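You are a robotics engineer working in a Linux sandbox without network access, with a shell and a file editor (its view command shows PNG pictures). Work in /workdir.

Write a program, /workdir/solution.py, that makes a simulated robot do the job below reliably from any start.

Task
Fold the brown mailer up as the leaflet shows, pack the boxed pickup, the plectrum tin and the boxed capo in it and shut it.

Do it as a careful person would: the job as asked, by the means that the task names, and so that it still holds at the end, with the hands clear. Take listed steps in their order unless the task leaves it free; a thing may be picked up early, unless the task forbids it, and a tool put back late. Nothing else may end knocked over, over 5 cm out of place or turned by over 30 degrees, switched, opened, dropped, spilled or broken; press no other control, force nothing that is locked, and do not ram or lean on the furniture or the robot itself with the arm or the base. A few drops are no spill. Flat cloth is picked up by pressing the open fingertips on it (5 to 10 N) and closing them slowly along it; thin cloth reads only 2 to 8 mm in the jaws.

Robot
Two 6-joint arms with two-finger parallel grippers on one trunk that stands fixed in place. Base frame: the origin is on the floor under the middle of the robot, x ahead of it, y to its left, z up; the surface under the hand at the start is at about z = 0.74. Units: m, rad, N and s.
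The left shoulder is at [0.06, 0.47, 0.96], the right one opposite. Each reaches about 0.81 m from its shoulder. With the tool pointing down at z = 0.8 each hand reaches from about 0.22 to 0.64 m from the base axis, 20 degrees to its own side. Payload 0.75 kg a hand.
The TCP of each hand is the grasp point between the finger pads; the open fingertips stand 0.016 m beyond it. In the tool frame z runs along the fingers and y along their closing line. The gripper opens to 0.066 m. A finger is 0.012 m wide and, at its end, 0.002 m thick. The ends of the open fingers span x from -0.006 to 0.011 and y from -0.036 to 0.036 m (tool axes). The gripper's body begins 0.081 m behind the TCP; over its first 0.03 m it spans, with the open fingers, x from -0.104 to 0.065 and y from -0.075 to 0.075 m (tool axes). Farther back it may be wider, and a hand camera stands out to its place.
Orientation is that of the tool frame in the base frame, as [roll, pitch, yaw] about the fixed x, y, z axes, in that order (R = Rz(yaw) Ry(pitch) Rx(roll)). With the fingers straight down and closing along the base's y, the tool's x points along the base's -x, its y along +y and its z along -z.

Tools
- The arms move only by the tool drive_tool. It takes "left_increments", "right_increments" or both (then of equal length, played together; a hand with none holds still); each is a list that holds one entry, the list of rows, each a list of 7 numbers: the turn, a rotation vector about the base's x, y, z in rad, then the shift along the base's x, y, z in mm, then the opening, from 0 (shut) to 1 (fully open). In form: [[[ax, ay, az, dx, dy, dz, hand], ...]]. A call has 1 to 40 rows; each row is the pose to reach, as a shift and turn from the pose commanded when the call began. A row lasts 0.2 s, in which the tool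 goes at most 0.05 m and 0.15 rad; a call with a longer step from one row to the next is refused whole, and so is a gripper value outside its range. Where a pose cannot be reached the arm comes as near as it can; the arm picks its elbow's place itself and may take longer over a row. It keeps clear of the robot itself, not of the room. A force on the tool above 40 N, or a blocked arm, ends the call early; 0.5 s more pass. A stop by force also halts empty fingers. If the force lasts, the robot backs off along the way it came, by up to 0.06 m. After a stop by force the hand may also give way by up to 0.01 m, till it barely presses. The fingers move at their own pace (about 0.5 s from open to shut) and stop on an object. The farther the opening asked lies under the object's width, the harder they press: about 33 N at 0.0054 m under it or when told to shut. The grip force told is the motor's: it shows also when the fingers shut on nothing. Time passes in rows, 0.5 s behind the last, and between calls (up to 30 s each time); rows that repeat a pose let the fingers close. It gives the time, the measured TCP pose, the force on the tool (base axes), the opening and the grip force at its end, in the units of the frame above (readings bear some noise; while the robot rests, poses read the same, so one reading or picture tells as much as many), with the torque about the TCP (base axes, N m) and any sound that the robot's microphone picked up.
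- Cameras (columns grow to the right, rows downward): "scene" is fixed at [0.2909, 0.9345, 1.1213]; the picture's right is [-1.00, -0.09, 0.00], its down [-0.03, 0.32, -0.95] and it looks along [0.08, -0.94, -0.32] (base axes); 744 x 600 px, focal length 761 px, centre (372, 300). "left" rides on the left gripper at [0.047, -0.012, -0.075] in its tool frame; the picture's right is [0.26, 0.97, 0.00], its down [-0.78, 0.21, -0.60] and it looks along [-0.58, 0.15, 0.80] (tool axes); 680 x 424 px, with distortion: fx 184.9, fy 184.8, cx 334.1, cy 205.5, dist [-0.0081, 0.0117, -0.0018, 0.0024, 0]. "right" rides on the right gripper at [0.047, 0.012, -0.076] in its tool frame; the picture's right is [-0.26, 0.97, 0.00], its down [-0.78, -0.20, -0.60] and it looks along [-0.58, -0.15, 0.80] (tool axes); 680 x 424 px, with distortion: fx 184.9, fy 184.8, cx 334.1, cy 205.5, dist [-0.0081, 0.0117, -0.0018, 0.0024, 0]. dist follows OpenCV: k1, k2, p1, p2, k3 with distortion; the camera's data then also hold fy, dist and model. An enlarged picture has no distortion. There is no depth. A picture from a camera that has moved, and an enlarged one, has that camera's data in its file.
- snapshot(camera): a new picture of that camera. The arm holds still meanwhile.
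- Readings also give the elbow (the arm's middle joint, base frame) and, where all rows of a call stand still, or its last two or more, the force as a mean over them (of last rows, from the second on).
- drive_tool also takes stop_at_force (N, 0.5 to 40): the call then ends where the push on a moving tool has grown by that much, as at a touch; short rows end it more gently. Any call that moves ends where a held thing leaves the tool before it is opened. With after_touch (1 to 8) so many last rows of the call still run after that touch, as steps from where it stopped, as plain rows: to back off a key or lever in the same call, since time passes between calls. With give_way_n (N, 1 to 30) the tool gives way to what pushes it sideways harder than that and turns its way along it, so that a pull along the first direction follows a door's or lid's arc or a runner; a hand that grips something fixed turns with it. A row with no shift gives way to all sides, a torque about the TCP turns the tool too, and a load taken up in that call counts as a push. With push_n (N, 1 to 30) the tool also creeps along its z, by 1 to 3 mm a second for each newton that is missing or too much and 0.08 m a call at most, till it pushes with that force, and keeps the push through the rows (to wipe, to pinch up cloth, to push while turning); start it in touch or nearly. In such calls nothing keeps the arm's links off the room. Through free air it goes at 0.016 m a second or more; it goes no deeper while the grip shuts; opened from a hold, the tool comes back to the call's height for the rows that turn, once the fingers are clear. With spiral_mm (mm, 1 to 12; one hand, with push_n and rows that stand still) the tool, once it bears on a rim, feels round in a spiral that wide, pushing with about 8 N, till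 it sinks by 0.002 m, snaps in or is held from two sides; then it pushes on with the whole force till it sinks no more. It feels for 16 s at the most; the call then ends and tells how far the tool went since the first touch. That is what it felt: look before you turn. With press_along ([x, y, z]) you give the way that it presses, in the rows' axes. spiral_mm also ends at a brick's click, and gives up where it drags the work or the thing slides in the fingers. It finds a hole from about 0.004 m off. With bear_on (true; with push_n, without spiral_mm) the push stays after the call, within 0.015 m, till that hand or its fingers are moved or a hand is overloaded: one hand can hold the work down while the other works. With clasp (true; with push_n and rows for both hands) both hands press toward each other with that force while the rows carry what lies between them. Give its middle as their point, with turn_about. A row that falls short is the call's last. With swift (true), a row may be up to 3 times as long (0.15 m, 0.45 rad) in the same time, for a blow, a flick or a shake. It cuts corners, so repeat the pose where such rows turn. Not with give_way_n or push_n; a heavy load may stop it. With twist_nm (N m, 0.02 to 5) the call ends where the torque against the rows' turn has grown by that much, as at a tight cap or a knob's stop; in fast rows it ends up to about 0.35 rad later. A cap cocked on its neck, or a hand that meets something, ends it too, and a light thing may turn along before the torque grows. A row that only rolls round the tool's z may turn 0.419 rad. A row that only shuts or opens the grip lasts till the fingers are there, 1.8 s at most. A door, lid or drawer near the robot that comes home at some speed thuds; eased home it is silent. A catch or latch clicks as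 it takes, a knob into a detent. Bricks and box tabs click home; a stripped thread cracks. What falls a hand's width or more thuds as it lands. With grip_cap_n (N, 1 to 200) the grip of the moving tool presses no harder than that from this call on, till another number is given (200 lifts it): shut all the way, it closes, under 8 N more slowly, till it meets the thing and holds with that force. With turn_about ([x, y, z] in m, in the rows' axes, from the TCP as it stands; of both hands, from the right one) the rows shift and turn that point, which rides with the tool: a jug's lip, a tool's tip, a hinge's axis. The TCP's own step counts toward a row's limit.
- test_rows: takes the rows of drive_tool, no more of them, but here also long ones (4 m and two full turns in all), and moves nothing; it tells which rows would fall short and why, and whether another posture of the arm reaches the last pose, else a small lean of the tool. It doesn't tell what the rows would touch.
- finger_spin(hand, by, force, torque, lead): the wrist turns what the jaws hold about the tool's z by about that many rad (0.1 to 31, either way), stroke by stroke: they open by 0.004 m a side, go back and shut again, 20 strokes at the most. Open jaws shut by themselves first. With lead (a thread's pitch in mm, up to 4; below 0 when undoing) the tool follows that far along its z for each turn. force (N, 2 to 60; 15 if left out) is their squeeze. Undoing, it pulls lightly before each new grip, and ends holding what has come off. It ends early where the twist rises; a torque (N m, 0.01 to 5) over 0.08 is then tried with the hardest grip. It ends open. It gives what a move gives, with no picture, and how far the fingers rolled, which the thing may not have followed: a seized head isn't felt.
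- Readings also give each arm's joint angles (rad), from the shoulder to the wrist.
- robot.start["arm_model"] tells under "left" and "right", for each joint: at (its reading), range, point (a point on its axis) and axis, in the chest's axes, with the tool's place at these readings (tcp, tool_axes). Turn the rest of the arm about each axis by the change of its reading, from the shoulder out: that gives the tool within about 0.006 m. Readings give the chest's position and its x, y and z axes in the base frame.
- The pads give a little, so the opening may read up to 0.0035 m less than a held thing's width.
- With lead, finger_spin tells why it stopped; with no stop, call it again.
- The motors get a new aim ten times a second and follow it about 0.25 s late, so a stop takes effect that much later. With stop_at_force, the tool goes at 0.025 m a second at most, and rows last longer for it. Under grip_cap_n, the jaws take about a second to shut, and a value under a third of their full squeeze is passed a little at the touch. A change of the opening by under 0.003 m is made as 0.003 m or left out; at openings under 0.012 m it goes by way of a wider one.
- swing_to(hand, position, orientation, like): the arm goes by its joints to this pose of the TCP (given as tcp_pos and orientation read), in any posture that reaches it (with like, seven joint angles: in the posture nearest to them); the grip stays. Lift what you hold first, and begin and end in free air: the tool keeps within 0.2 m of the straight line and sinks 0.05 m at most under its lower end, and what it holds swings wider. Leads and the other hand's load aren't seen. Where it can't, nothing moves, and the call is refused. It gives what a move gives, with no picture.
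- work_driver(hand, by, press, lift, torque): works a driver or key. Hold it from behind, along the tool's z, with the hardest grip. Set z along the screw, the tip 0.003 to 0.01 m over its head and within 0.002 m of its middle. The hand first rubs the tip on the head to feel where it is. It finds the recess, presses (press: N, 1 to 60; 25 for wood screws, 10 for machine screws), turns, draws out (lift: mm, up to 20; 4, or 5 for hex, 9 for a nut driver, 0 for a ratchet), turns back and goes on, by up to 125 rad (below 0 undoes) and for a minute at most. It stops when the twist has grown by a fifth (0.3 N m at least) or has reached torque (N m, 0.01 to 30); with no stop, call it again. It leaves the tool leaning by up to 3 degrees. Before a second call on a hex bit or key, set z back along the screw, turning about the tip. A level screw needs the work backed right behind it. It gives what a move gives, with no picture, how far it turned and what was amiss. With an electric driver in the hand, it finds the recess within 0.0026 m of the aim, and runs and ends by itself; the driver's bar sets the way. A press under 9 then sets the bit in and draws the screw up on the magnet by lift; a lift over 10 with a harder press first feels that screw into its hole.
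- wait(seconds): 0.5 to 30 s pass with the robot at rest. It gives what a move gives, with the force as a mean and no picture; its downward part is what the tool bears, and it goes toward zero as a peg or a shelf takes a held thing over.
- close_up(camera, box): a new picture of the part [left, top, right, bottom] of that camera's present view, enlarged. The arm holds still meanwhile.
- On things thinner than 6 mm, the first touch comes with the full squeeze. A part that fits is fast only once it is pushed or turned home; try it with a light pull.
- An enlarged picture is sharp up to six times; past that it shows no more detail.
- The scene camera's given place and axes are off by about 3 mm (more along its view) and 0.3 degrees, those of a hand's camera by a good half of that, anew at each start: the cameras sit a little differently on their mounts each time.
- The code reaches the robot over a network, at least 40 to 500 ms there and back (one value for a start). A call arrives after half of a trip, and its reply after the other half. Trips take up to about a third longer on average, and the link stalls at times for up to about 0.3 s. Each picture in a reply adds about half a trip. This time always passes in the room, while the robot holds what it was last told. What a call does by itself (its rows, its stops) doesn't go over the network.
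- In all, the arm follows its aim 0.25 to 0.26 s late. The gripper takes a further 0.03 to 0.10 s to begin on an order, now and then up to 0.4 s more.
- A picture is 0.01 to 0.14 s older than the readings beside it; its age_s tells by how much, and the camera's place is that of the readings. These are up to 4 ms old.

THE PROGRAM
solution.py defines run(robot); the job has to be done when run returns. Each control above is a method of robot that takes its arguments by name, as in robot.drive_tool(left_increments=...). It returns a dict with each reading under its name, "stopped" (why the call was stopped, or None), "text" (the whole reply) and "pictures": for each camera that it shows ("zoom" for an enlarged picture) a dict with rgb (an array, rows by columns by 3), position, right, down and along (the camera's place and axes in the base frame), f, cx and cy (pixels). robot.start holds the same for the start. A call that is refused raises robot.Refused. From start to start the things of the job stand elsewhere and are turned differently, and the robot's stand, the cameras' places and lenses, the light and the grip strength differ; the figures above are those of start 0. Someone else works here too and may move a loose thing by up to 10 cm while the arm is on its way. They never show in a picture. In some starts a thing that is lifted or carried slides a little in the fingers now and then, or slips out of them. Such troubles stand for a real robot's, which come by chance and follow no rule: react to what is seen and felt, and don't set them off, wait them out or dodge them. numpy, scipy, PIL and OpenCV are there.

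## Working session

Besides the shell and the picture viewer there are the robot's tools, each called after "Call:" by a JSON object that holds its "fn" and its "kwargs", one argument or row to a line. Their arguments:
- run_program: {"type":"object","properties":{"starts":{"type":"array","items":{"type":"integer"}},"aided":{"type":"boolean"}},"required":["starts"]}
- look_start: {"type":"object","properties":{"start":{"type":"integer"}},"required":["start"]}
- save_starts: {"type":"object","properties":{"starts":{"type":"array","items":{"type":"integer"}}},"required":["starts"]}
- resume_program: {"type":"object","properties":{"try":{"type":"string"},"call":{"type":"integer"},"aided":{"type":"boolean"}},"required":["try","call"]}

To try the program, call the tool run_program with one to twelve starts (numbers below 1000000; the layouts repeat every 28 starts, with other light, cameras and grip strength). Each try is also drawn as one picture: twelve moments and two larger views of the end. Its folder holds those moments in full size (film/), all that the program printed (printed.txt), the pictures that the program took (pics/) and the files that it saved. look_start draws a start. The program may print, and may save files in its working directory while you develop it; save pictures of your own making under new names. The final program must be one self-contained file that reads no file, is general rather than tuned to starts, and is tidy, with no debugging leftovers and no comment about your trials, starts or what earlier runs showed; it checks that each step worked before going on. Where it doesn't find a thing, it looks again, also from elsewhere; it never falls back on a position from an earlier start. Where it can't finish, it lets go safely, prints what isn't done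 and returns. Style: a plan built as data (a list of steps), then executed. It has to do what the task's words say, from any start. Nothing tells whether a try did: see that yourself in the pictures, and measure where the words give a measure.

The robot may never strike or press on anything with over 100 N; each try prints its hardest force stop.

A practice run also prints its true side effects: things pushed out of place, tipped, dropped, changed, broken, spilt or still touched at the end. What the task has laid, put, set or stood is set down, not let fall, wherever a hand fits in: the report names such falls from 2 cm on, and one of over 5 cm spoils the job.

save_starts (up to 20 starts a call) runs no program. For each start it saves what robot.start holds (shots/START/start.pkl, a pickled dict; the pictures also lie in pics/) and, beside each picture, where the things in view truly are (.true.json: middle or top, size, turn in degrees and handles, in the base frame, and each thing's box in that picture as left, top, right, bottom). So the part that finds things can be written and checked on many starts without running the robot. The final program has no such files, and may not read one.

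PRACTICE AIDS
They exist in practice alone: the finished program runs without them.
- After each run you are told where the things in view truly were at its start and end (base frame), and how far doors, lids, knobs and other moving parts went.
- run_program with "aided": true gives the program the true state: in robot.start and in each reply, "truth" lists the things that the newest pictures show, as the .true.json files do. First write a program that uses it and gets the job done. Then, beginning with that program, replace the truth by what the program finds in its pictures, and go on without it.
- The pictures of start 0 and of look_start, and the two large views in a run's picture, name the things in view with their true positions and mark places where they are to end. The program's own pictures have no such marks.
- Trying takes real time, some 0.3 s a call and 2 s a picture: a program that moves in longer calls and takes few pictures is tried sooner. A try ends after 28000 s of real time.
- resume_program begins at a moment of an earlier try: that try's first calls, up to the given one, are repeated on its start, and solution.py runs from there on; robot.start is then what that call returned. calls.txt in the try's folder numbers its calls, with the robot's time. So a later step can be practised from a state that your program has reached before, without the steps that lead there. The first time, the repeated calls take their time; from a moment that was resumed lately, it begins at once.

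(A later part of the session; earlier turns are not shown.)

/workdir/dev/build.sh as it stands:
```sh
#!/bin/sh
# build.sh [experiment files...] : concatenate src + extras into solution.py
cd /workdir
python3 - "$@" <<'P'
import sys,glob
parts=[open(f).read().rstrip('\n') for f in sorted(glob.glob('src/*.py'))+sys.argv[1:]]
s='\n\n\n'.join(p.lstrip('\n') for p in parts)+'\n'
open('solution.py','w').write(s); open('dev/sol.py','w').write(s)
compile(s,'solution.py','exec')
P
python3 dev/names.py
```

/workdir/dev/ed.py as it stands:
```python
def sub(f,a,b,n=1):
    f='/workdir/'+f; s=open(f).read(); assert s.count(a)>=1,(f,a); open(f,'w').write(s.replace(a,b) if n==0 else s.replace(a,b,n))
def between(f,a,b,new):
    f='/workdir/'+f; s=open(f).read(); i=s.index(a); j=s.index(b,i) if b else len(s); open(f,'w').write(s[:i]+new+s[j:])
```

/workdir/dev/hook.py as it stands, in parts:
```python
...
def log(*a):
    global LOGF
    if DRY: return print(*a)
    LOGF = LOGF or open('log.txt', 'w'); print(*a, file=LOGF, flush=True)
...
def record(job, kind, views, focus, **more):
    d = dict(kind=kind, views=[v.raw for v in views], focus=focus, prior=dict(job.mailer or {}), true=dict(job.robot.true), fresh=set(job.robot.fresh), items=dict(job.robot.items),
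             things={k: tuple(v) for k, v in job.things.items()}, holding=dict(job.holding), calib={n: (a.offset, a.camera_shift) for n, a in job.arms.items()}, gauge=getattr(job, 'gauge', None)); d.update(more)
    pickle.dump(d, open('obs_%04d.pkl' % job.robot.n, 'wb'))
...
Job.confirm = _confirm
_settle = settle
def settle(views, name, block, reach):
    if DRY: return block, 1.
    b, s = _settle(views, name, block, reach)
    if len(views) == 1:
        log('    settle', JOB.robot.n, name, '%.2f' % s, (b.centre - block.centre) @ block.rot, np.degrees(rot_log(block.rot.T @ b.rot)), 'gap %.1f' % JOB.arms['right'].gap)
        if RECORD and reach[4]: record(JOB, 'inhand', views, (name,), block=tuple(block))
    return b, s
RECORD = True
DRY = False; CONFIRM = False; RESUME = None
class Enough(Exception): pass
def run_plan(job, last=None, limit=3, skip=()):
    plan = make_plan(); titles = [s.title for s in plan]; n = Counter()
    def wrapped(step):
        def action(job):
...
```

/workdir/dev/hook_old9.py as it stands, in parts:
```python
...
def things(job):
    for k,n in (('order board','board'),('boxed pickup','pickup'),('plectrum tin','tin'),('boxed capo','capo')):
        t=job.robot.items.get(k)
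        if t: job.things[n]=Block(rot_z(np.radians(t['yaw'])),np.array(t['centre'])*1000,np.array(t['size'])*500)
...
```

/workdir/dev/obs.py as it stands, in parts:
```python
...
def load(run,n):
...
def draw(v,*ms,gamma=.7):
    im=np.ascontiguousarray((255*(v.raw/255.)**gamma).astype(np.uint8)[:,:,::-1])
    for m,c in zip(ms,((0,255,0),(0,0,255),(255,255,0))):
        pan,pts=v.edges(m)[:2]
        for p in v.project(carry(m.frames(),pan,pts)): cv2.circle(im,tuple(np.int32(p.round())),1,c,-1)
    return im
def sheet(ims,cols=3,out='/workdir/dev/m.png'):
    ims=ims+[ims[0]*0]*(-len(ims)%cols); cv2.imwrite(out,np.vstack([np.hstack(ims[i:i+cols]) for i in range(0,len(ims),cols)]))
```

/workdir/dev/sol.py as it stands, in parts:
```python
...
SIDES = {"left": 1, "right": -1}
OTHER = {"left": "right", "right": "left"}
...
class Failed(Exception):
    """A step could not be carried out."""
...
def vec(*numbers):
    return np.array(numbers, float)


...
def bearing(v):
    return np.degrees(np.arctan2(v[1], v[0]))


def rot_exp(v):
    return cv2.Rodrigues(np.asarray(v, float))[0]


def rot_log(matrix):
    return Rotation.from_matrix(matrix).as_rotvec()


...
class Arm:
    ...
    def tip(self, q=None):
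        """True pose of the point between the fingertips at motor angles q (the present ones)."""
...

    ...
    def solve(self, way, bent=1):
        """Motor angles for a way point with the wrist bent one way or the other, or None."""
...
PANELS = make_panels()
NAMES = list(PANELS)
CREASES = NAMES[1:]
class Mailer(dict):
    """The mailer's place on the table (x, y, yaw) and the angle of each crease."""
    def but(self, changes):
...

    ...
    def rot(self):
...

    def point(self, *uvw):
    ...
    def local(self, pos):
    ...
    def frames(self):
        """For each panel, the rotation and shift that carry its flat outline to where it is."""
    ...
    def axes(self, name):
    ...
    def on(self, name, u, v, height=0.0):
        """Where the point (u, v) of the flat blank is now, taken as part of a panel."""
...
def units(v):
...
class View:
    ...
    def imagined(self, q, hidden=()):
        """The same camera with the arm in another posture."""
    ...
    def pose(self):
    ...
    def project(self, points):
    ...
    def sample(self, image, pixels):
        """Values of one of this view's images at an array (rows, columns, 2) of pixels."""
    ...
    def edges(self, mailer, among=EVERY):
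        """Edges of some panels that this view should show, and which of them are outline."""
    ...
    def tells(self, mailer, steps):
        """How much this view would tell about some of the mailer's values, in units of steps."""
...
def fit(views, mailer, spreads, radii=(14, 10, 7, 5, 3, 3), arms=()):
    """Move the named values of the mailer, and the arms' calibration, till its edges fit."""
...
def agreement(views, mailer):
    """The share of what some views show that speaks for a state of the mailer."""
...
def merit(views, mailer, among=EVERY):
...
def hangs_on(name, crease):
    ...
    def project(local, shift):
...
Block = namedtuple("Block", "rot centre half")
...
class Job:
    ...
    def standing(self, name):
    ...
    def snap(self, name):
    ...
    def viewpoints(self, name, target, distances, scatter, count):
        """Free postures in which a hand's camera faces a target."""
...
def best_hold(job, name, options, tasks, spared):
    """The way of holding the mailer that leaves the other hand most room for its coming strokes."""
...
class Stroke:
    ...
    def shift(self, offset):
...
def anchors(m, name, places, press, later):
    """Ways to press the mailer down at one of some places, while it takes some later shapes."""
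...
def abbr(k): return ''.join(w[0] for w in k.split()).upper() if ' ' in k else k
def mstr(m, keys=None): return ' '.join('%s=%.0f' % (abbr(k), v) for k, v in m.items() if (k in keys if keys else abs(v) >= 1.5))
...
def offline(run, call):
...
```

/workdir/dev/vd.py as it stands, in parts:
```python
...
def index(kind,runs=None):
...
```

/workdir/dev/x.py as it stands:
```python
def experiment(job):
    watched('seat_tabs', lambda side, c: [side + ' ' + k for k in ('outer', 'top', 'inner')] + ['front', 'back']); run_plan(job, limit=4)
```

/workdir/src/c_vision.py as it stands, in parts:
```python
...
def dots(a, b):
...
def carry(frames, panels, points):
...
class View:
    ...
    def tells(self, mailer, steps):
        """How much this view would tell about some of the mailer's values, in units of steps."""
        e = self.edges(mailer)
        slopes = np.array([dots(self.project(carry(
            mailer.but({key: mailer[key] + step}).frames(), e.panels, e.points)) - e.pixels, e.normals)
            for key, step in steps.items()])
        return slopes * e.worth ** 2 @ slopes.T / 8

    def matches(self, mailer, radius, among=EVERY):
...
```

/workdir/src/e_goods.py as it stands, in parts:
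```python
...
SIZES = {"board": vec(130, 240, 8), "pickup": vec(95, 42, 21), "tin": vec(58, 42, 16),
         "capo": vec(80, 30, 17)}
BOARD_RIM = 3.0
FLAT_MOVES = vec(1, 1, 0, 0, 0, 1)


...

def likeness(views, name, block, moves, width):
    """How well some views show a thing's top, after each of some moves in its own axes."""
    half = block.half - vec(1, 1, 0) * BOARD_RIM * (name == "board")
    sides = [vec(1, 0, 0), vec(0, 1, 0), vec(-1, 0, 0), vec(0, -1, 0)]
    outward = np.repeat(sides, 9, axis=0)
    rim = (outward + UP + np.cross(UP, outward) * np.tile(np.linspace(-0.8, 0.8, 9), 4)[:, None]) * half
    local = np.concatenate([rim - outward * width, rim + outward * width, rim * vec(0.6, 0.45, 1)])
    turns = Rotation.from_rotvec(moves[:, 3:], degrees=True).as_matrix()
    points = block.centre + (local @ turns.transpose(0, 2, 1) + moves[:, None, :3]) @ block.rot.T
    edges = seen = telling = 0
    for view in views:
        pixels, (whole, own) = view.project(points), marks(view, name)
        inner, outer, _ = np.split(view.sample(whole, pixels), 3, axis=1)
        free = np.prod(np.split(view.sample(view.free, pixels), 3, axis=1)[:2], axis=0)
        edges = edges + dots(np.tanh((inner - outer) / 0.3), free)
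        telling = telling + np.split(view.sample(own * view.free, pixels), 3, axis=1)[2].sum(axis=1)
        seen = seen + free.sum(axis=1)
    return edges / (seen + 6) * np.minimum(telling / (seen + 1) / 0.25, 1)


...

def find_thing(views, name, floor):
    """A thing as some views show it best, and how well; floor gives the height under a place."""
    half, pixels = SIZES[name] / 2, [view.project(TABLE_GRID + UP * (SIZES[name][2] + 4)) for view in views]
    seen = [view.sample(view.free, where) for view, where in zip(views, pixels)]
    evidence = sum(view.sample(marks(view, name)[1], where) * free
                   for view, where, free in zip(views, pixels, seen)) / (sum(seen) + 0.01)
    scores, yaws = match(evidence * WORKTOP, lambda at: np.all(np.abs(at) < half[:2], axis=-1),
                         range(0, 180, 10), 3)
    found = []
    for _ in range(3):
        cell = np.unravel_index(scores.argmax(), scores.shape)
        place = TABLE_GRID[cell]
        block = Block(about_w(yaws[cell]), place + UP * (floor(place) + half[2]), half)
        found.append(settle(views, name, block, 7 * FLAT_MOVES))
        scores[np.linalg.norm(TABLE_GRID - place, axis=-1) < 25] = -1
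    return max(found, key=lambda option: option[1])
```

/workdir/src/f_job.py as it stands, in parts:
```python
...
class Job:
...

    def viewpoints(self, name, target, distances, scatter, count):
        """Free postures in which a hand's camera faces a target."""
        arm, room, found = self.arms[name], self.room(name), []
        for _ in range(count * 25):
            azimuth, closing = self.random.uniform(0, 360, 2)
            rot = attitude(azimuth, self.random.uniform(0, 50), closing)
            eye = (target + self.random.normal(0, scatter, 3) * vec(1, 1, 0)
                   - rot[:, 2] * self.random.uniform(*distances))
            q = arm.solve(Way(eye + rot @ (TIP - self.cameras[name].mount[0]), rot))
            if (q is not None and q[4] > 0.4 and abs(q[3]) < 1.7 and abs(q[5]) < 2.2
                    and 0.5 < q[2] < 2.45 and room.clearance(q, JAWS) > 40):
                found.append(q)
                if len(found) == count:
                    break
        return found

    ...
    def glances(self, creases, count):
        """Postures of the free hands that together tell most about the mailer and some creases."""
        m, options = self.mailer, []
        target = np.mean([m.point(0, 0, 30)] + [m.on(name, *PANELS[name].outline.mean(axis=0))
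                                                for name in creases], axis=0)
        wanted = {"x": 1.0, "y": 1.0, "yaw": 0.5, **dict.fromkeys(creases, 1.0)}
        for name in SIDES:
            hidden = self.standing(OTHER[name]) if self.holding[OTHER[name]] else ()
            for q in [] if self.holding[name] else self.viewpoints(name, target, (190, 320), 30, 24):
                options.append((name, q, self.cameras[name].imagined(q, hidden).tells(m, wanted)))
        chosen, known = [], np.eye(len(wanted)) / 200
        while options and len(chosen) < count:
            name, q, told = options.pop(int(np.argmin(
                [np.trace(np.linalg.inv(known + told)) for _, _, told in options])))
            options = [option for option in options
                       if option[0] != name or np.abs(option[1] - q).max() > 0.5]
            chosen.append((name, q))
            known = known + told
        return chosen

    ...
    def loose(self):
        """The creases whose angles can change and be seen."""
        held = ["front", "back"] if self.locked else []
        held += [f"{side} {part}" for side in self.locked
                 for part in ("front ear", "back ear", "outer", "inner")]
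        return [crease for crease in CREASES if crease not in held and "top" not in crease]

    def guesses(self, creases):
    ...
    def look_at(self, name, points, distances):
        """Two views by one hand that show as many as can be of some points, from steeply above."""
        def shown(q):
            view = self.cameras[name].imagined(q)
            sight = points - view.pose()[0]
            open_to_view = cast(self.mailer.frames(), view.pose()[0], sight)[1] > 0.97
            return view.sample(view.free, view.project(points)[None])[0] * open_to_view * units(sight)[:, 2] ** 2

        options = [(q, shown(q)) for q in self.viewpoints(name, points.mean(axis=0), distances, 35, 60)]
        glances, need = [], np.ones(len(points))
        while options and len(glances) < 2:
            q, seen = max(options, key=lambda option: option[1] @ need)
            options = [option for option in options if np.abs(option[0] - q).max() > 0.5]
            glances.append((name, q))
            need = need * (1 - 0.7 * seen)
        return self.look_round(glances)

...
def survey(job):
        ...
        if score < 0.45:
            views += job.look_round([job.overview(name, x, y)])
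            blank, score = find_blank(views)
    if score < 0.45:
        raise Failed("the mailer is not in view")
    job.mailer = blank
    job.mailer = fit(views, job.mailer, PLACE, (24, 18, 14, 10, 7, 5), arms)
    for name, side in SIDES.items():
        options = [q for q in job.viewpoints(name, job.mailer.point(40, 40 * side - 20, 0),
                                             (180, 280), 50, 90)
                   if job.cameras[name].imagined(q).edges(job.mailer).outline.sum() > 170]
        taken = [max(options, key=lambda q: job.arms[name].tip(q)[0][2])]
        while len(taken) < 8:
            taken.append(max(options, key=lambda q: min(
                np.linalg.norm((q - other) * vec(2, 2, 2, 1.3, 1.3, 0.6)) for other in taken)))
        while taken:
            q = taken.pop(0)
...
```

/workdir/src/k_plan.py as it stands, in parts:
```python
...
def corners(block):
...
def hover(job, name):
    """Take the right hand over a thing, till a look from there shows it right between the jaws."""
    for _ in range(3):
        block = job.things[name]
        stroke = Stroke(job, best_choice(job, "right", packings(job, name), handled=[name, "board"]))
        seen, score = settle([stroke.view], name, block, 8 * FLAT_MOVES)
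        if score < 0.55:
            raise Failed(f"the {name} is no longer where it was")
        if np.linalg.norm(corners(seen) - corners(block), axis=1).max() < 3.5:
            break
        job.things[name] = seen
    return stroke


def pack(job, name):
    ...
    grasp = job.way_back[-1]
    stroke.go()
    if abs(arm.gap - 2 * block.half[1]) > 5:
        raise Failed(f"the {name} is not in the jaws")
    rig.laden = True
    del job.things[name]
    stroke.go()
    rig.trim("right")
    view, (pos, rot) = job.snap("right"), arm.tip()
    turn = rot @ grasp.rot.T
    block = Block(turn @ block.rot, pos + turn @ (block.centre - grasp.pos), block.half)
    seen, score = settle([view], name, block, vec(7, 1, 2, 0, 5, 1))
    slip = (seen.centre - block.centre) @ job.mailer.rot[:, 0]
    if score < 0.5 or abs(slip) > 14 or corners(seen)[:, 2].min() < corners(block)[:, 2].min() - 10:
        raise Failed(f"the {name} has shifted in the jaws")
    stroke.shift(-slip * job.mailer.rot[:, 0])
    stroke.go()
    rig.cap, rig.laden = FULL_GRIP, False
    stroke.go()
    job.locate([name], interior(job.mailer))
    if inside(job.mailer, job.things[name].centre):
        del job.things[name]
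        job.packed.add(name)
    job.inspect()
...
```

```bash
cd /workdir; grep -E 'look|CP|STOP|HEARD' runs/081_start58/log.txt | sed -n '12,42p' | cut -c1-200; cat runs/081_start58/printed.txt | cut -c1-200
```

```text
== CP 153 before turn the right back ear in x1 t=486
  look 175 v3 a0.72 back=81 LBE=77 RBE=82 x=394 y=92 yaw=2 moved [ 0 -1  0]
== CP 175 before fold the front wall up and its left ear in x1 t=581
  look 195 v5 a0.80 LFE=17 x=395 y=91 yaw=2 moved [ 2 -1  0] OFF LFE 17/4
  look 208 v3 a0.86 front=-1 LFE=6 x=396 y=93 yaw=2 moved [1 2 0]
  look 220 v3 a0.83 front=-3 back=81 lid=2 tuck=2 LFE=6 LBE=76 LW=-4 LO=-1 LT=1 LI=3 RFE=9 RBE=79 RW=-1 RO=-2 RT=3 RI=5 x=397 y=92 yaw=2 moved [1 0 0] OFF RFE 9/1
== CP 220 before fold the front wall up and its left ear in x2 t=716
  look 230 v3 a0.82 front=-4 back=80 lid=3 tuck=-0 LFE=7 LBE=77 LW=0 LO=-4 LT=2 LI=6 RFE=7 RBE=79 RW=2 RO=-1 RT=3 RI=5 x=395 y=91 yaw=2 moved [-2 -1  0]
== CP 230 before fold the front wall up and its left ear in x3 t=753
  look 240 v3 a0.81 front=3 back=83 lid=-1 tuck=-1 LFE=2 LBE=76 LW=3 LO=-2 LT=2 LI=4 RFE=4 RBE=78 RW=-1 RO=-1 RT=2 RI=4 x=396 y=91 yaw=2 moved [1 0 0]
== CP 240 before fold the front wall up and its left ear in x4 t=787
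  look 256 v3 a0.83 LFE=32 x=398 y=91 yaw=2 moved [2 0 0]
  look 269 v3 a0.89 front=60 LFE=32 x=403 y=94 yaw=1 moved [ 5  3 -1]
  look 283 v3 a0.67 front=92 LFE=33 RFE=-4 x=404 y=98 yaw=0 moved [-1 -2  0]
  look 297 v3 a0.81 back=80 LFE=86 x=406 y=100 yaw=0 moved [2 3 0]
== CP 297 before fold the front wall up and its right ear in x1 t=986
  look 316 v5 a0.83 front=88 LFE=83 RFE=0 x=408 y=99 yaw=1 moved [ 3 -1  1]
  look 331 v3 a0.77 back=82 RFE=88 x=409 y=98 yaw=0 moved [ 1 -1  0]
== CP 331 before roll the right side wall over x1 t=1113
  look 384 v3 a0.72 RO=51 RI=67 x=410 y=97 yaw=1 moved [ 1 -1  0]
== CP 384 before roll the right side wall over x2 t=1236
  look 432 v3 a0.81 RO=48 RI=71 x=411 y=97 yaw=1 moved [1 0 0]
== CP 432 before roll the right side wall over x3 t=1338
  look 476 v3 a0.84 RO=50 RI=70 x=410 y=97 yaw=0 moved [-1  0  0]
== CP 476 before roll the right side wall over x4 t=1423
  look 520 v3 a0.81 RO=52 RI=70 x=409 y=97 yaw=0 moved [-1  0  0]
== CP 520 end t=1512
fold the front wall up and its left ear in: the front wall did not come up
fold the front wall up and its left ear in: no room for the right hand to hold the mailer
fold the front wall up and its left ear in: no room for the right hand to hold the mailer
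* gave up: roll the right side wall over {'fold the front wall up and its left ear in': 4, 'roll the right side wall over': 5} x=414 y=96 RO=48 RFE=87 RT=39 RI=72 front=87 RBE=85 back=88 LFE=82 LBE=77
```

```bash
cd /workdir; grep -h -E 'look.*OFF' runs/081_*/log.txt | sed -E 's/ x=.*OFF/ OFF/' | cut -c1-170 | head -50; grep -c look runs/081_*/log.txt
```

```text
  look 195 v5 a0.80 LFE=17 OFF LFE 17/4
  look 220 v3 a0.83 front=-3 back=81 lid=2 tuck=2 LFE=6 LBE=76 LW=-4 LO=-1 LT=1 LI=3 RFE=9 RBE=79 RW=-1 RO=-2 RT=3 RI=5 OFF RFE 9/1
  look 266 v5 a0.79 front=88 LFE=30 RFE=95 OFF RFE 95/1
  look 281 v3 a0.79 back=88 LFE=86 OFF RFE 95/1
  look 301 v5 a0.82 front=87 LFE=-4 RFE=1 OFF LFE -4/83
  look 350 v3 a0.77 RO=2 RI=13 OFF LFE -4/83 RFE 90/-2 RBE 90/74
  look 369 v5 a0.74 front=89 LFE=85 RFE=102 OFF RFE 102/-1 RBE 89/74
  look 384 v3 a0.79 back=85 LFE=87 OFF RFE 103/-1 RBE 88/74
  look 398 v3 a0.82 front=89 LFE=-6 RFE=-0 OFF LFE -6/85 RBE 87/74
  look 449 v3 a0.77 RO=-1 RI=14 OFF LFE -5/85 RFE 90/-1 RBE 90/74
  look 468 v5 a0.73 front=89 LFE=87 RFE=90 OFF RFE 90/-1 RBE 89/74
  look 483 v3 a0.82 back=86 LFE=91 OFF RFE 90/-1 RBE 89/74
  look 502 v5 a0.72 front=90 LFE=92 RFE=-2 OFF RBE 88/74
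  look 554 v3 a0.76 RO=1 RI=12 OFF RBE 87/74
  look 569 v3 a0.71 back=85 RFE=87 OFF RBE 87/74
  look 103 v3 a0.79 back=76 LBE=30 OFF LBE 30/20
  look 201 v3 a0.82 front=3 back=88 lid=-1 tuck=-2 LFE=2 LBE=81 LW=-1 LO=3 LT=-1 LI=-1 RFE=1 RBE=-39 RW=-2 RO=1 RT=0 RI=1 OFF back 88/85
runs/081_start58/log.txt:21
runs/081_start59/log.txt:20
runs/081_start62/log.txt:23
runs/081_start63/log.txt:16
runs/081_start65/log.txt:10
runs/081_start67/log.txt:10
```

```bash
cd /workdir/dev; cat > t_a.py <<'P'
from obs import *
import sys
d=load(sys.argv[1],int(sys.argv[2])); r=Mailer(d['result']); V=d['V']
T=fit(V,d['T'],{'x':4.,'y':4.,'yaw':1.5},(6,4,3,3))
print('prior',mstr(d['prior'])); print('res  ',mstr(r),'%.2f %.0f'%(agreement(V,r),merit(V,r))); print('true ',mstr(T),'%.2f %.0f'%(agreement(V,T),merit(V,T)),d['holding'],d['focus'])
for c in sys.argv[3:]:
    c=[k for k in CREASES if abbr(k)==c][0]; among=np.array([hangs_on(n,c) for n in NAMES]); A=np.arange(-10,111,8); print(c,A)
    for v in V: print(v.arm.name[0],np.array([merit([v],r.but({c:a}),among) for a in A]).round().astype(int)-int(merit([v],r,among)))
def crop(v,im):
    c=v.project(r.point(-30,0,30)); x=int(np.clip(c[0]-150,0,380)); y=int(np.clip(c[1]-110,0,204)); return cv2.resize(im[y:y+220,x:x+300],None,fx=1.7,fy=1.7)
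sheet([crop(v,draw(v,T,r)) for v in V],3)
P
python3 t_a.py 081_start62 266 RFE
```

```text
prior front=90 back=88 lid=2 LFE=34 LBE=76 RBE=72 x=405 y=100
res   front=88 back=89 LFE=30 LBE=78 RFE=95 RBE=72 x=410 y=99 0.79 1260
true  front=88 back=88 lid=2 LFE=30 LBE=77 RBE=74 x=410 y=99 0.79 1241 {'left': None, 'right': 'front wall'} ('front', 'left front ear', 'right front ear')
right front ear [-10  -2   6  14  22  30  38  46  54  62  70  78  86  94 102 110]
l [-2 -2 -2 -2 -3 -4 -1 -1  2  6  4  0  2  0  0 -2]
l [-10  -1  -1  -1  -1  -1  -1  -1  -2  -3  -2  -2   1  -1  -2  -1]
l [-7 -6 -6 -6 -6 -6 -6 -6 -6 -7 -6 -7 -5  0 -1 -1]
l [-1 -1 -1 -1 -1 -1 -1 -1 -1 -1 -1 -1 -1 -1 -1 -1]
l [-4 -4 -4 -4 -4 -4 -4 -4 -4 -4 -4 -5 -3  1 -1 -2]
```

View /workdir/dev/m.png

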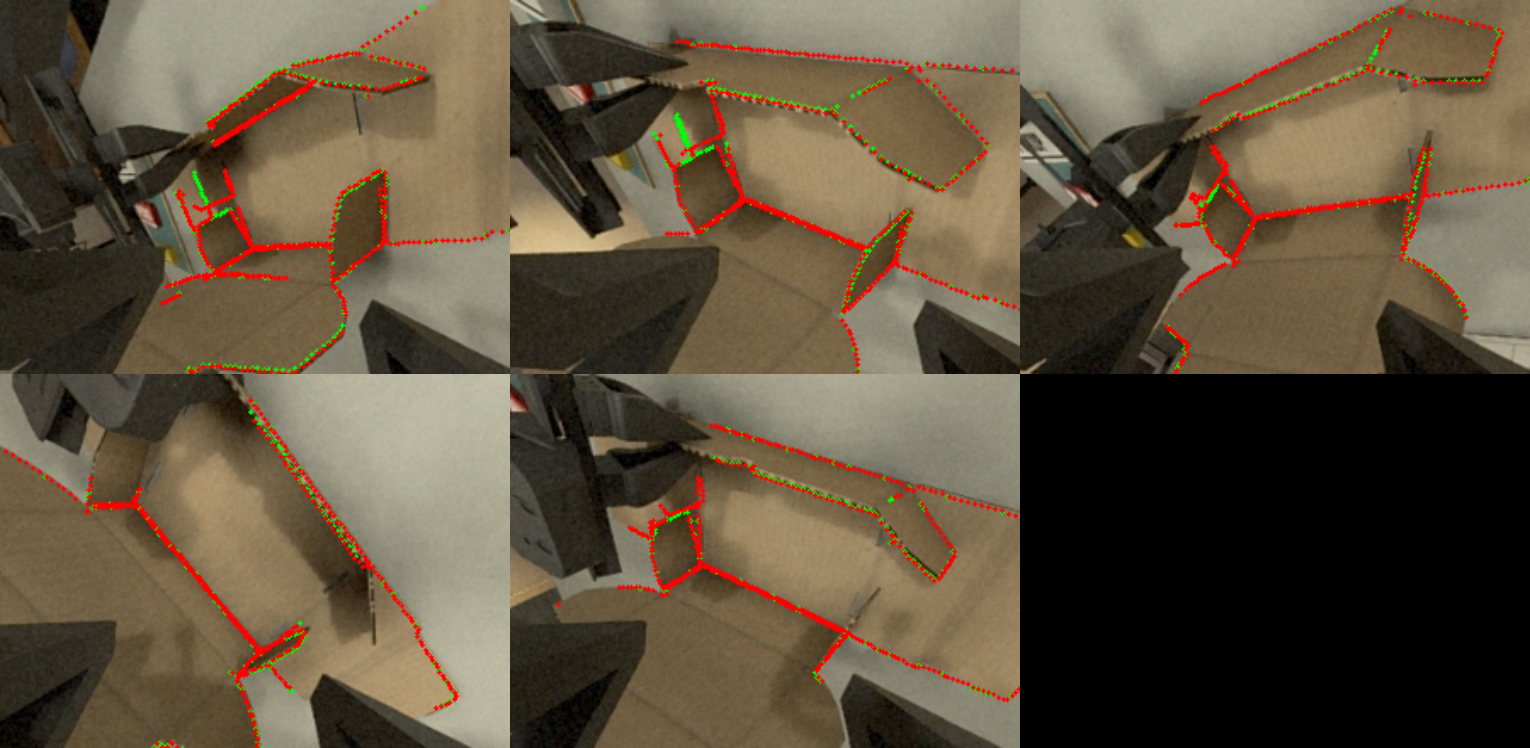

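```bash
cd /workdir/dev; sed -i 's/c=v.project(r.point(-30,0,30))/c=v.project(r.point(*eval(os.environ.get("AT","-30,0,30"))))/; s/^import sys/import sys,os/; s/A=np.arange(-10,111,8)/A=np.arange(*eval(os.environ.get("A","-10,111,8")))/' t_a.py; AT=-100,120,0 A=-8,45,4 python3 t_a.py 081_start58 195 LFE
```

```text
prior back=81 lid=4 LFE=22 LBE=77 RBE=82 RW=-4 x=394 y=92 yaw=2
res   back=81 lid=2 LFE=17 LBE=77 LW=-2 RBE=81 RW=2 x=395 y=91 yaw=2 0.80 737
true  back=82 LFE=4 LBE=77 RBE=79 RW=-4 x=396 y=91 yaw=2 0.76 659 {'left': None, 'right': 'table'} ('left front ear',)
left front ear [-8 -4  0  4  8 12 16 20 24 28 32 36 40 44]
l [-3 -1 -1 -1  0  0  0  0  0 -1 -1 -1 -2 -4]
l [ -4   1   2   1   0  -1   0   1   1   0   0  -9 -15 -15]
l [1 1 1 1 1 1 1 1 1 1 0 0 0 0]
l [  1   1   1   2   2   1   1   0  -3  -9  -9 -10 -10 -10]
l [0 0 0 0 0 0 0 0 0 0 0 0 0 0]
```

View /workdir/dev/m.png

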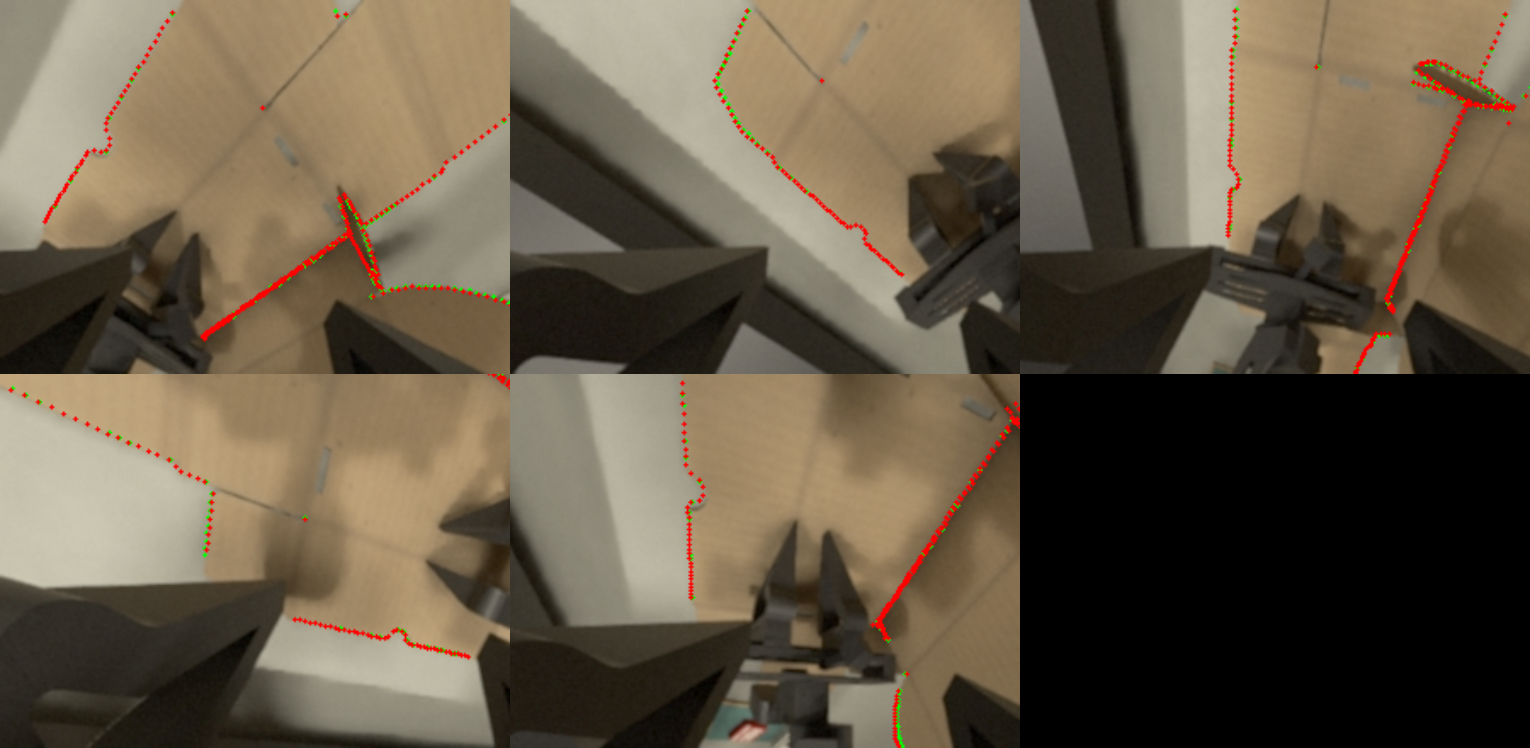

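```bash
cd /workdir/dev; cat > t_v.py <<'P'
from obs import *
import sol,time
d=load('081_start58',195); job=offline('081_start58',175); job.mailer=m=d['prior']; sol.DRY=True
job.holding['right']='table'; a=job.arms['right']; 
job.mailer=m.but({'left front ear':0}); c=best_hold(job,'right',anchors(job.mailer,'right',[(-45,0)],15,[]),[],()); a.goal=a.solve(c.stroke[2].way); a.way=c.stroke[2].way; job.mailer=m
hidden=job.standing('right'); job.doubtful=['left front ear']
wanted={'x':1.,'y':1.,'yaw':.5,'left front ear':1.}
def sig(told): return np.sqrt(np.diag(np.linalg.inv(told+np.eye(4)/200)))[3]
print('used',[round(sig(v.tells(m,wanted)),1) for v in d['V']])
ear=m.on('left front ear',-97,122)
for tgt,dist in (((ear+m.point(0,0,30))/2,(190,320)),(ear,(190,320)),(ear,(150,250)),(ear,(130,200))):
    t=time.time(); Q=job.viewpoints('left',tgt,dist,30,96); t1=time.time()-t
    S=np.array([sig(job.cameras['left'].imagined(q,hidden).tells(m,wanted)) for q in Q])
    print(dist,len(Q),np.percentile(S,(0,5,10,25,50,75)).round(1),'%.1f %.1f'%(t1,time.time()-t))
P
python3 t_v.py
```

```text
used [np.float64(0.6), np.float64(0.5), np.float64(0.6), np.float64(0.5), np.float64(0.6)]
(190, 320) 96 [0.4 0.5 0.5 0.6 0.8 1.1] 0.3 1.5
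(190, 320) 96 [0.4 0.5 0.6 0.7 1.  1.4] 0.1 0.9
(150, 250) 96 [0.4 0.5 0.6 0.8 1.  1.4] 0.2 1.0
(130, 200) 96 [0.4 0.5 0.6 0.8 1.1 1.5] 0.4 1.0
```

```bash
cd /workdir/dev; grep -n "def crop" -A1 t_a.py | cut -c1-200; cat > t_v2.py <<'P'
from obs import *
d=load('081_start58',195); m=d['prior']
for v in d['V']:
    e=v.edges(m); k=e.panels==NAMES.index('left front ear'); print(v.project(m.on('left front ear',-97,122)).round(), k.sum(), e.worth[k].sum().round(1), m.local(v.pose()[0]).round())
sheet([cv2.resize(draw(v,d['T'],m),None,fx=.75,fy=.75) for v in d['V']],3)
P
python3 t_v2.py
```

```text
9:def crop(v,im):
10-    c=v.project(r.point(*eval(os.environ.get("AT","-30,0,30")))); x=int(np.clip(c[0]-150,0,380)); y=int(np.clip(c[1]-110,0,204)); return cv2.resize(im[y:y+220,x:x+300],None,fx=1.7,fy=1.7)
[356.   6.] 1 1.0 [-120.  112.  262.]
[275.  55.] 25 25.0 [-50.  81. 308.]
[317.   1.] 4 4.0 [-37.  82. 340.]
[261. 133.] 8 8.0 [-79. 126. 243.]
[ 295. -151.] 0 0.0 [-131.  137.  233.]
```

View /workdir/dev/m.png

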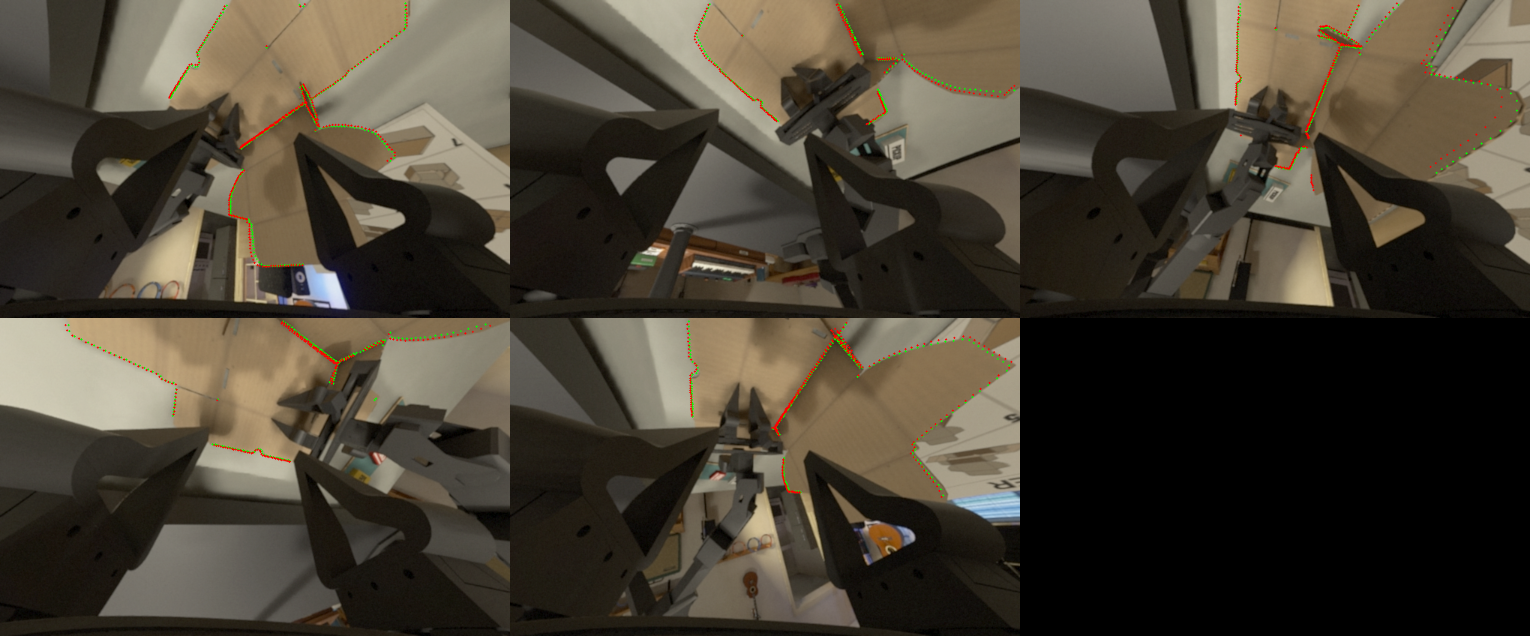

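```bash
cd /workdir; python3 - <<'P'
import sys; sys.path.insert(0,'dev')
from ed import *
between('src/c_vision.py','''        e = self.edges(mailer)
        slopes = np.array([dots(''','''        return slopes * e.worth''','''        e = self.edges(mailer)
        states = [mailer] + [mailer.but({key: mailer[key] + step}) for key, step in steps.items()]
        across = np.array([dots(self.project(carry(state.frames(), e.panels, e.points)), e.normals)
                           for state in states])
        slopes = across[1:] - across[0]
''')
P
sh dev/build.sh dev/hook.py dev/x.py; cd dev; python3 t_v.py
```

```text
used [np.float64(7.2), np.float64(6.1), np.float64(13.3), np.float64(3.7), np.float64(14.1)]
(190, 320) 96 [1.  1.3 1.6 2.6 4.  7.9] 0.3 1.5
(190, 320) 96 [1.  1.1 1.3 1.7 2.5 3.6] 0.1 1.3
(150, 250) 96 [0.8 0.9 1.  1.3 2.  3.1] 0.3 1.4
(130, 200) 96 [0.6 0.8 1.  1.4 1.9 3. ] 0.6 1.6
```

```bash
cd /workdir; python3 - <<'P'
import sys; sys.path.insert(0,'dev')
from ed import *
f='src/f_job.py'
sub(f,'''    def viewpoints(self, name, target, distances, scatter, count):
        """Free postures in which a hand's camera faces a target."""''','''    def viewpoints(self, name, targets, distances, scatter, count):
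        """Free postures in which a hand's camera faces one of some targets."""''')
sub(f,'''eye = (target + self.random.normal''','''eye = (self.random.choice(targets) + self.random.normal''')
between(f,'''        target = np.mean([m.point(0, 0, 30)]''','''        chosen, known =''','''        targets = [m.point(0, 0, 30)] + [m.on(name, *PANELS[name].outline.mean(axis=0))
                                         for name in creases]
        wanted = {"x": 1.0, "y": 1.0, "yaw": 0.5, **dict.fromkeys(creases, 1.0)}
        for name in [name for name in SIDES if not self.holding[name]]:
            hidden = self.standing(OTHER[name]) if self.holding[OTHER[name]] else ()
            options += [(name, q, self.cameras[name].imagined(q, hidden).tells(m, wanted))
                        for q in self.viewpoints(name, targets, (170, 300), 30, 36)]
''')
sub(f,'''self.viewpoints(name, points.mean(axis=0), distances, 35, 60)''','''self.viewpoints(name, [points.mean(axis=0)], distances, 35, 60)''')
sub(f,'''job.viewpoints(name, job.mailer.point(40, 40 * side - 20, 0),''','''job.viewpoints(name, [job.mailer.point(40, 40 * side - 20, 0)],''')
sub(f,'''                 for part in ("front ear", "back ear", "outer", "inner")]
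''','''                 for part in ("front ear", "back ear", "outer", "inner")]
        held += [side + " front ear" for side in SIDES if self.holding[side] == "front wall"]
''')
P
sh dev/build.sh dev/hook.py dev/x.py; grep -E 'CP|settle|goods|STOP' runs/081_start59/log.txt | tail -24 | cut -c1-170; cd dev; cat > t_d.py <<'P'
from obs import *
import sys
ims=[]
for a in sys.argv[1:]:
  run,n=a.split(':'); d=load(run,int(n)); v=d['V'][0]; b=Block(*d['block']); name=d['focus'][0]; t=d['items'].get(name)
  seen,s=settle([v],name,b,vec(7,1,2,0,5,1)) if False else sys.modules['sol']._settle([v],name,b,vec(7,1,2,0,5,1))
  print(n,name,'%.2f'%s,(seen.centre-b.centre)@b.rot,np.degrees(rot_log(b.rot.T@seen.rot)),'true',(np.array(t['centre'])*1000-b.centre)@b.rot,t['yaw'],t['tilt'],round(bearing(b.rot[:,0])))
  im=np.ascontiguousarray((255*(v.raw/255.)**.7).astype(np.uint8)[:,:,::-1]); im[v.free<1]//=2
  for blk,c in ((b,(0,255,0)),(seen,(0,0,255))):
    P=(blk.centre+(blk.half*[(1,1,1),(1,-1,1),(-1,-1,1),(-1,1,1)])@blk.rot.T)
    for i in range(4):
        for p in v.project(np.linspace(P[i],P[i-1],25)): cv2.circle(im,tuple(np.int32(p.round())),1,c,-1)
  ims.append(im[:330,90:590])
sheet(ims,3)
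P
python3 t_d.py 081_start59:405 081_start59:431 081_start59:457
```

```text
== CP 98 before fold the back wall up x1 t=302
== CP 156 before turn the left back ear in x1 t=526
== CP 177 before turn the right back ear in x1 t=628
== CP 198 before fold the front wall up and its left ear in x1 t=735
== CP 256 before fold the front wall up and its right ear in x1 t=952
== CP 290 before roll the right side wall over x1 t=1085
== CP 330 before roll the left side wall over x1 t=1206
== CP 371 before pack the pickup x1 t=1339
  goods 376 v2 board [ 349 -266] 71 e4 pickup [ 421 -292] 73 e7 capo [ 272 -239] 76 e3 tin [ 345 -265] 66 e4
    settle 379 pickup 0.82 [ 0.5 -0.6  0. ] [0.  0.  0.2] gap 62.2
  STOP 381 stopped in row 5 (right hand): the held thing left the tool; the commanded pose is now the measured one
== CP 393 before pack the pickup x2 t=1407
  goods 398 v2 board [ 349 -267] 71 e5 capo [ 271 -240] 76 e4 tin [ 345 -265] 64 e5 pickup [ 419 -293] 72 e6
    settle 401 pickup 0.81 [ 0.6 -1.2  0. ] [0.  0.  0.4] gap 62.2
    settle 405 pickup 0.43 [1.9 0.7 3.9] [-0.1 -3.1  0.9] gap 41.4
== CP 419 before pack the pickup x3 t=1499
  goods 424 v2 board [ 349 -266] 71 e5 capo [ 271 -239] 75 e4 tin [ 345 -264] 65 e5 pickup [ 419 -290] 73 e6
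    settle 427 pickup 0.83 [-1.9 -0.9  0. ] [ 0.   0.  -0.2] gap 61.4
    settle 431 pickup 0.38 [1.4 0.1 4.3] [-0.1 -7.8 -0.4] gap 41.4
== CP 445 before pack the pickup x4 t=1586
  goods 450 v2 board [ 349 -266] 71 e4 capo [ 271 -240] 75 e4 tin [ 345 -264] 65 e4 pickup [ 419 -291] 72 e5
    settle 453 pickup 0.82 [-1.5 -0.3  0. ] [0. 0. 0.] gap 62.2
    settle 457 pickup 0.35 [2.2 0.3 5.7] [-0.   6.4  1.3] gap 41.4
== CP 471 end t=1680
405 pickup 0.43 [1.9 0.7 3.9] [-0.1 -3.1  0.9] true [-2.2 -0.2  2.4] 2.0 12 -179
431 pickup 0.38 [1.4 0.1 4.3] [-0.1 -7.8 -0.4] true [-2.3 -0.6 -2. ] 2.0 12 -179
457 pickup 0.35 [2.2 0.3 5.7] [-0.   6.4  1.3] true [-4.2 -0.6  2.3] 3.0 12 -179
```

View /workdir/dev/m.png

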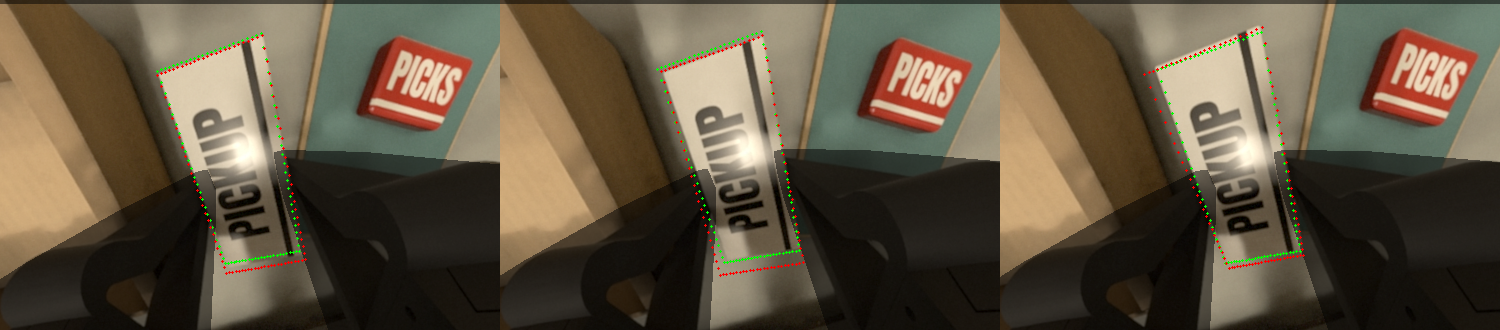

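```bash
cd /workdir; python3 - <<'P'
import sys; sys.path.insert(0,'dev')
from ed import *
f='src/e_goods.py'
sub(f,'''FLAT_MOVES = vec(1, 1, 0, 0, 0, 1)
''','')
sub(f,'''def likeness(views''','''def moved_points(block, moves, points):
    """Where some points of a thing are after each of some moves (shift, turn) in its own axes."""
    turns = Rotation.from_rotvec(moves[:, 3:], degrees=True).as_matrix()
    return block.centre + (points @ turns.transpose(0, 2, 1) + moves[:, None, :3]) @ block.rot.T


def likeness(views''')
sub(f,'''after each of some moves in its own axes."""
    half''','''after each of some moves."""
    half''')
between(f,'''    local = np.concatenate([rim -''','''    edges = seen''','''    points = moved_points(block, moves, np.concatenate(
        [rim - outward * width, rim + outward * width, rim * vec(0.6, 0.45, 1)]))
''')
between(f,'def settle(','def find_thing','''def search(block, reach, rating):
    """Move a thing by about a reach till a rating of its moves is best; also tell that rating."""
    random = np.random.default_rng(0)
    for scale in (1, 0.6, 0.35, 0.2, 0.12, 0.07, 0.04):
        moves = random.normal(size=(500, 6)) * reach * scale
        moves[0] = 0
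        scores = rating(block, moves, scale)
        move = moves[scores.argmax()]
        block = block._replace(centre=block.centre + block.rot @ move[:3],
                               rot=block.rot @ rot_exp(np.radians(move[3:])))
    return block, scores.max()


def settle(views, name, block):
    """A thing that lies flat near a supposed place, as some views show it, and how well they do."""
    blur = max(0.9, *(1.7 * np.linalg.norm(view.pose()[0] - block.centre) / view.focus[0]
                      for view in views))
    return search(block, vec(8, 8, 0, 0, 0, 8),
                  lambda block, moves, scale: likeness(views, name, block, moves, blur + 4 * scale))


def recognise(view, block, earlier_view, earlier_block):
    """A thing in the jaws, told by the print on its top as it was seen earlier, and how well."""
    top = np.array([(x, y, 1) for x in np.linspace(-0.95, 0.95, 40)
                    for y in np.linspace(-0.8, 0.8, 14)]) * block.half

    def printed(view, block, moves):
        light = np.sqrt(view.sample(view.light, view.project(moved_points(block, moves, top))))
        return units(light - light.mean(axis=1, keepdims=True))

    pattern = printed(earlier_view, earlier_block, np.zeros((1, 6)))[0]
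    return search(block, vec(7, 1, 3, 0, 5, 1),
                  lambda block, moves, _: printed(view, block, moves) @ pattern)


''')
sub(f,'settle(views, name, block, 7 * FLAT_MOVES)','settle(views, name, block)')
f='src/k_plan.py'
sub(f,'settle([stroke.view], name, block, 8 * FLAT_MOVES)','settle([stroke.view], name, block)')
sub(f,'''        if np.linalg.norm(corners(seen) - corners(block), axis=1).max() < 3.5:
            break
        job.things[name] = seen
''','''        job.things[name] = seen
        if np.linalg.norm(corners(seen) - corners(block), axis=1).max() < 3.5:
            break
''')
between(f,'''    view, (pos, rot) = job.snap("right")''','''    stroke.shift(''','''    pos, rot = arm.tip()
    turn = rot @ grasp.rot.T
    held = Block(turn @ block.rot, pos + turn @ (block.centre - grasp.pos), block.half)
    seen, score = recognise(job.snap("right"), held, stroke.view, block)
    slip = (seen.centre - held.centre) @ job.mailer.rot[:, 0] * (score > 0.45)
    if score > 0.45 and corners(seen)[:, 2].min() < corners(held)[:, 2].min() - 12 or abs(slip) > 16:
        raise Failed(f"the {name} has shifted in the jaws")
''')
f='dev/hook.py'
between(f,'_settle = settle','RECORD = True','''_settle = settle
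def settle(views, name, block):
    if DRY: return block, 1.
    b, s = _settle(views, name, block)
    if len(views) == 1: log('    settle', JOB.robot.n, name, '%.2f' % s, ((b.centre - block.centre) @ block.rot)[:2], '%.1f' % np.degrees(rot_log(block.rot.T @ b.rot))[2])
    return b, s
_recognise = recognise
def recognise(view, block, ev, eb):
    if DRY: return block, 1.
    b, s = _recognise(view, block, ev, eb); name = [k for k in SIZES if np.allclose(SIZES[k], 2 * block.half)][0]; t = JOB.robot.items.get(name)
    log('    inhand', JOB.robot.n, name, '%.2f' % s, (b.centre - block.centre) @ block.rot, np.degrees(rot_log(block.rot.T @ b.rot)), 'gap %.1f' % JOB.arms['right'].gap, 'true', t and (np.array(t['centre']) * 1000 - block.centre) @ block.rot)
    if RECORD: record(JOB, 'inhand', [view, ev], (name,), block=tuple(block), earlier=tuple(eb))
    return b, s
''')
P
sh dev/build.sh dev/hook.py dev/x.py; cd dev; cat > t_d.py <<'P'
from obs import *
import sys,sol
ims=[]
for h,n in ((401,405),(427,431),(453,457)):
  e=load('081_start59',h); ev=e['V'][0]; eb,_=sol._settle([ev],'pickup',Block(*e['things']['pickup']))
  d=load('081_start59',n); v=d['V'][0]; b=Block(*d['block']); name=d['focus'][0]; t=d['items'].get(name)
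  for off in ((0,0,0),(8,0,0),(-12,0,0),(0,0,6)):
    b2=b._replace(centre=b.centre+b.rot@vec(*off))
    seen,s=sol._recognise(v,b2,ev,eb)
    print(n,off,'%.2f'%s,(seen.centre-b.centre)@b.rot,np.degrees(rot_log(b.rot.T@seen.rot)),'true',(np.array(t['centre'])*1000-b.centre)@b.rot)
P
python3 t_d.py
```

```text
405 (0, 0, 0) 0.43 [0.4 0.7 3.4] [0.  1.6 0.5] true [-2.2 -0.2  2.4]
405 (8, 0, 0) 0.43 [0.4 0.8 3.4] [-0.   1.   0.5] true [-2.2 -0.2  2.4]
405 (-12, 0, 0) 0.43 [0.4 0.8 3.3] [-0.   1.4  0.6] true [-2.2 -0.2  2.4]
405 (0, 0, 6) 0.43 [0.4 0.8 3.4] [-0.   1.2  0.6] true [-2.2 -0.2  2.4]
431 (0, 0, 0) 0.44 [-0.6  0.6 -1.4] [-0.   1.3  0.4] true [-2.3 -0.6 -2. ]
431 (8, 0, 0) 0.44 [-0.6  0.7 -1.3] [0.  1.6 0.3] true [-2.3 -0.6 -2. ]
431 (-12, 0, 0) 0.44 [-0.6  0.7 -1.3] [0.  1.4 0.4] true [-2.3 -0.6 -2. ]
431 (0, 0, 6) 0.44 [-0.6  0.6 -1.4] [0.  2.  0.4] true [-2.3 -0.6 -2. ]
457 (0, 0, 0) 0.46 [-1.9  0.5  3.1] [ 0.  -0.3  1. ] true [-4.2 -0.6  2.3]
457 (8, 0, 0) 0.46 [-1.7  0.6  2.9] [ 0.  -2.2  1.1] true [-4.2 -0.6  2.3]
457 (-12, 0, 0) 0.46 [-1.9  0.5  3.1] [-0.  -0.4  1. ] true [-4.2 -0.6  2.3]
457 (0, 0, 6) 0.46 [-2.   0.5  3.3] [ 0.  -0.4  1.1] true [-4.2 -0.6  2.3]
```

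```bash
cd /workdir/dev; cat > t_d2.py <<'P'
from obs import *
import sys,sol
e=load('081_start59',401); ev=e['V'][0]; eb,_=sol._settle([ev],'pickup',Block(*e['things']['pickup']))
d=load('081_start59',405); v=d['V'][0]; b=Block(*d['block']); seen,s=sol._recognise(v,b,ev,eb)
top=np.array([[(x,y,1) for x in np.linspace(-1.1,1.1,220)] for y in np.linspace(-1.1,1.1,100)])*b.half
ims=[]
for w,k in ((ev,eb),(v,seen)):
    px=w.project(k.centre+top@k.rot.T); ims.append(np.hstack([w.sample(w.light,px)*130,w.sample(w.free,px)*200]))
cv2.imwrite('m.png',np.hstack([np.vstack(ims),cv2.resize(ev.light*130,(320,200))]))
P
python3 t_d2.py
```

```text
[ WARN:0@0.877] global loadsave.cpp:1063 imwrite_ Unsupported depth image for selected encoder is fallbacked to CV_8U.
```

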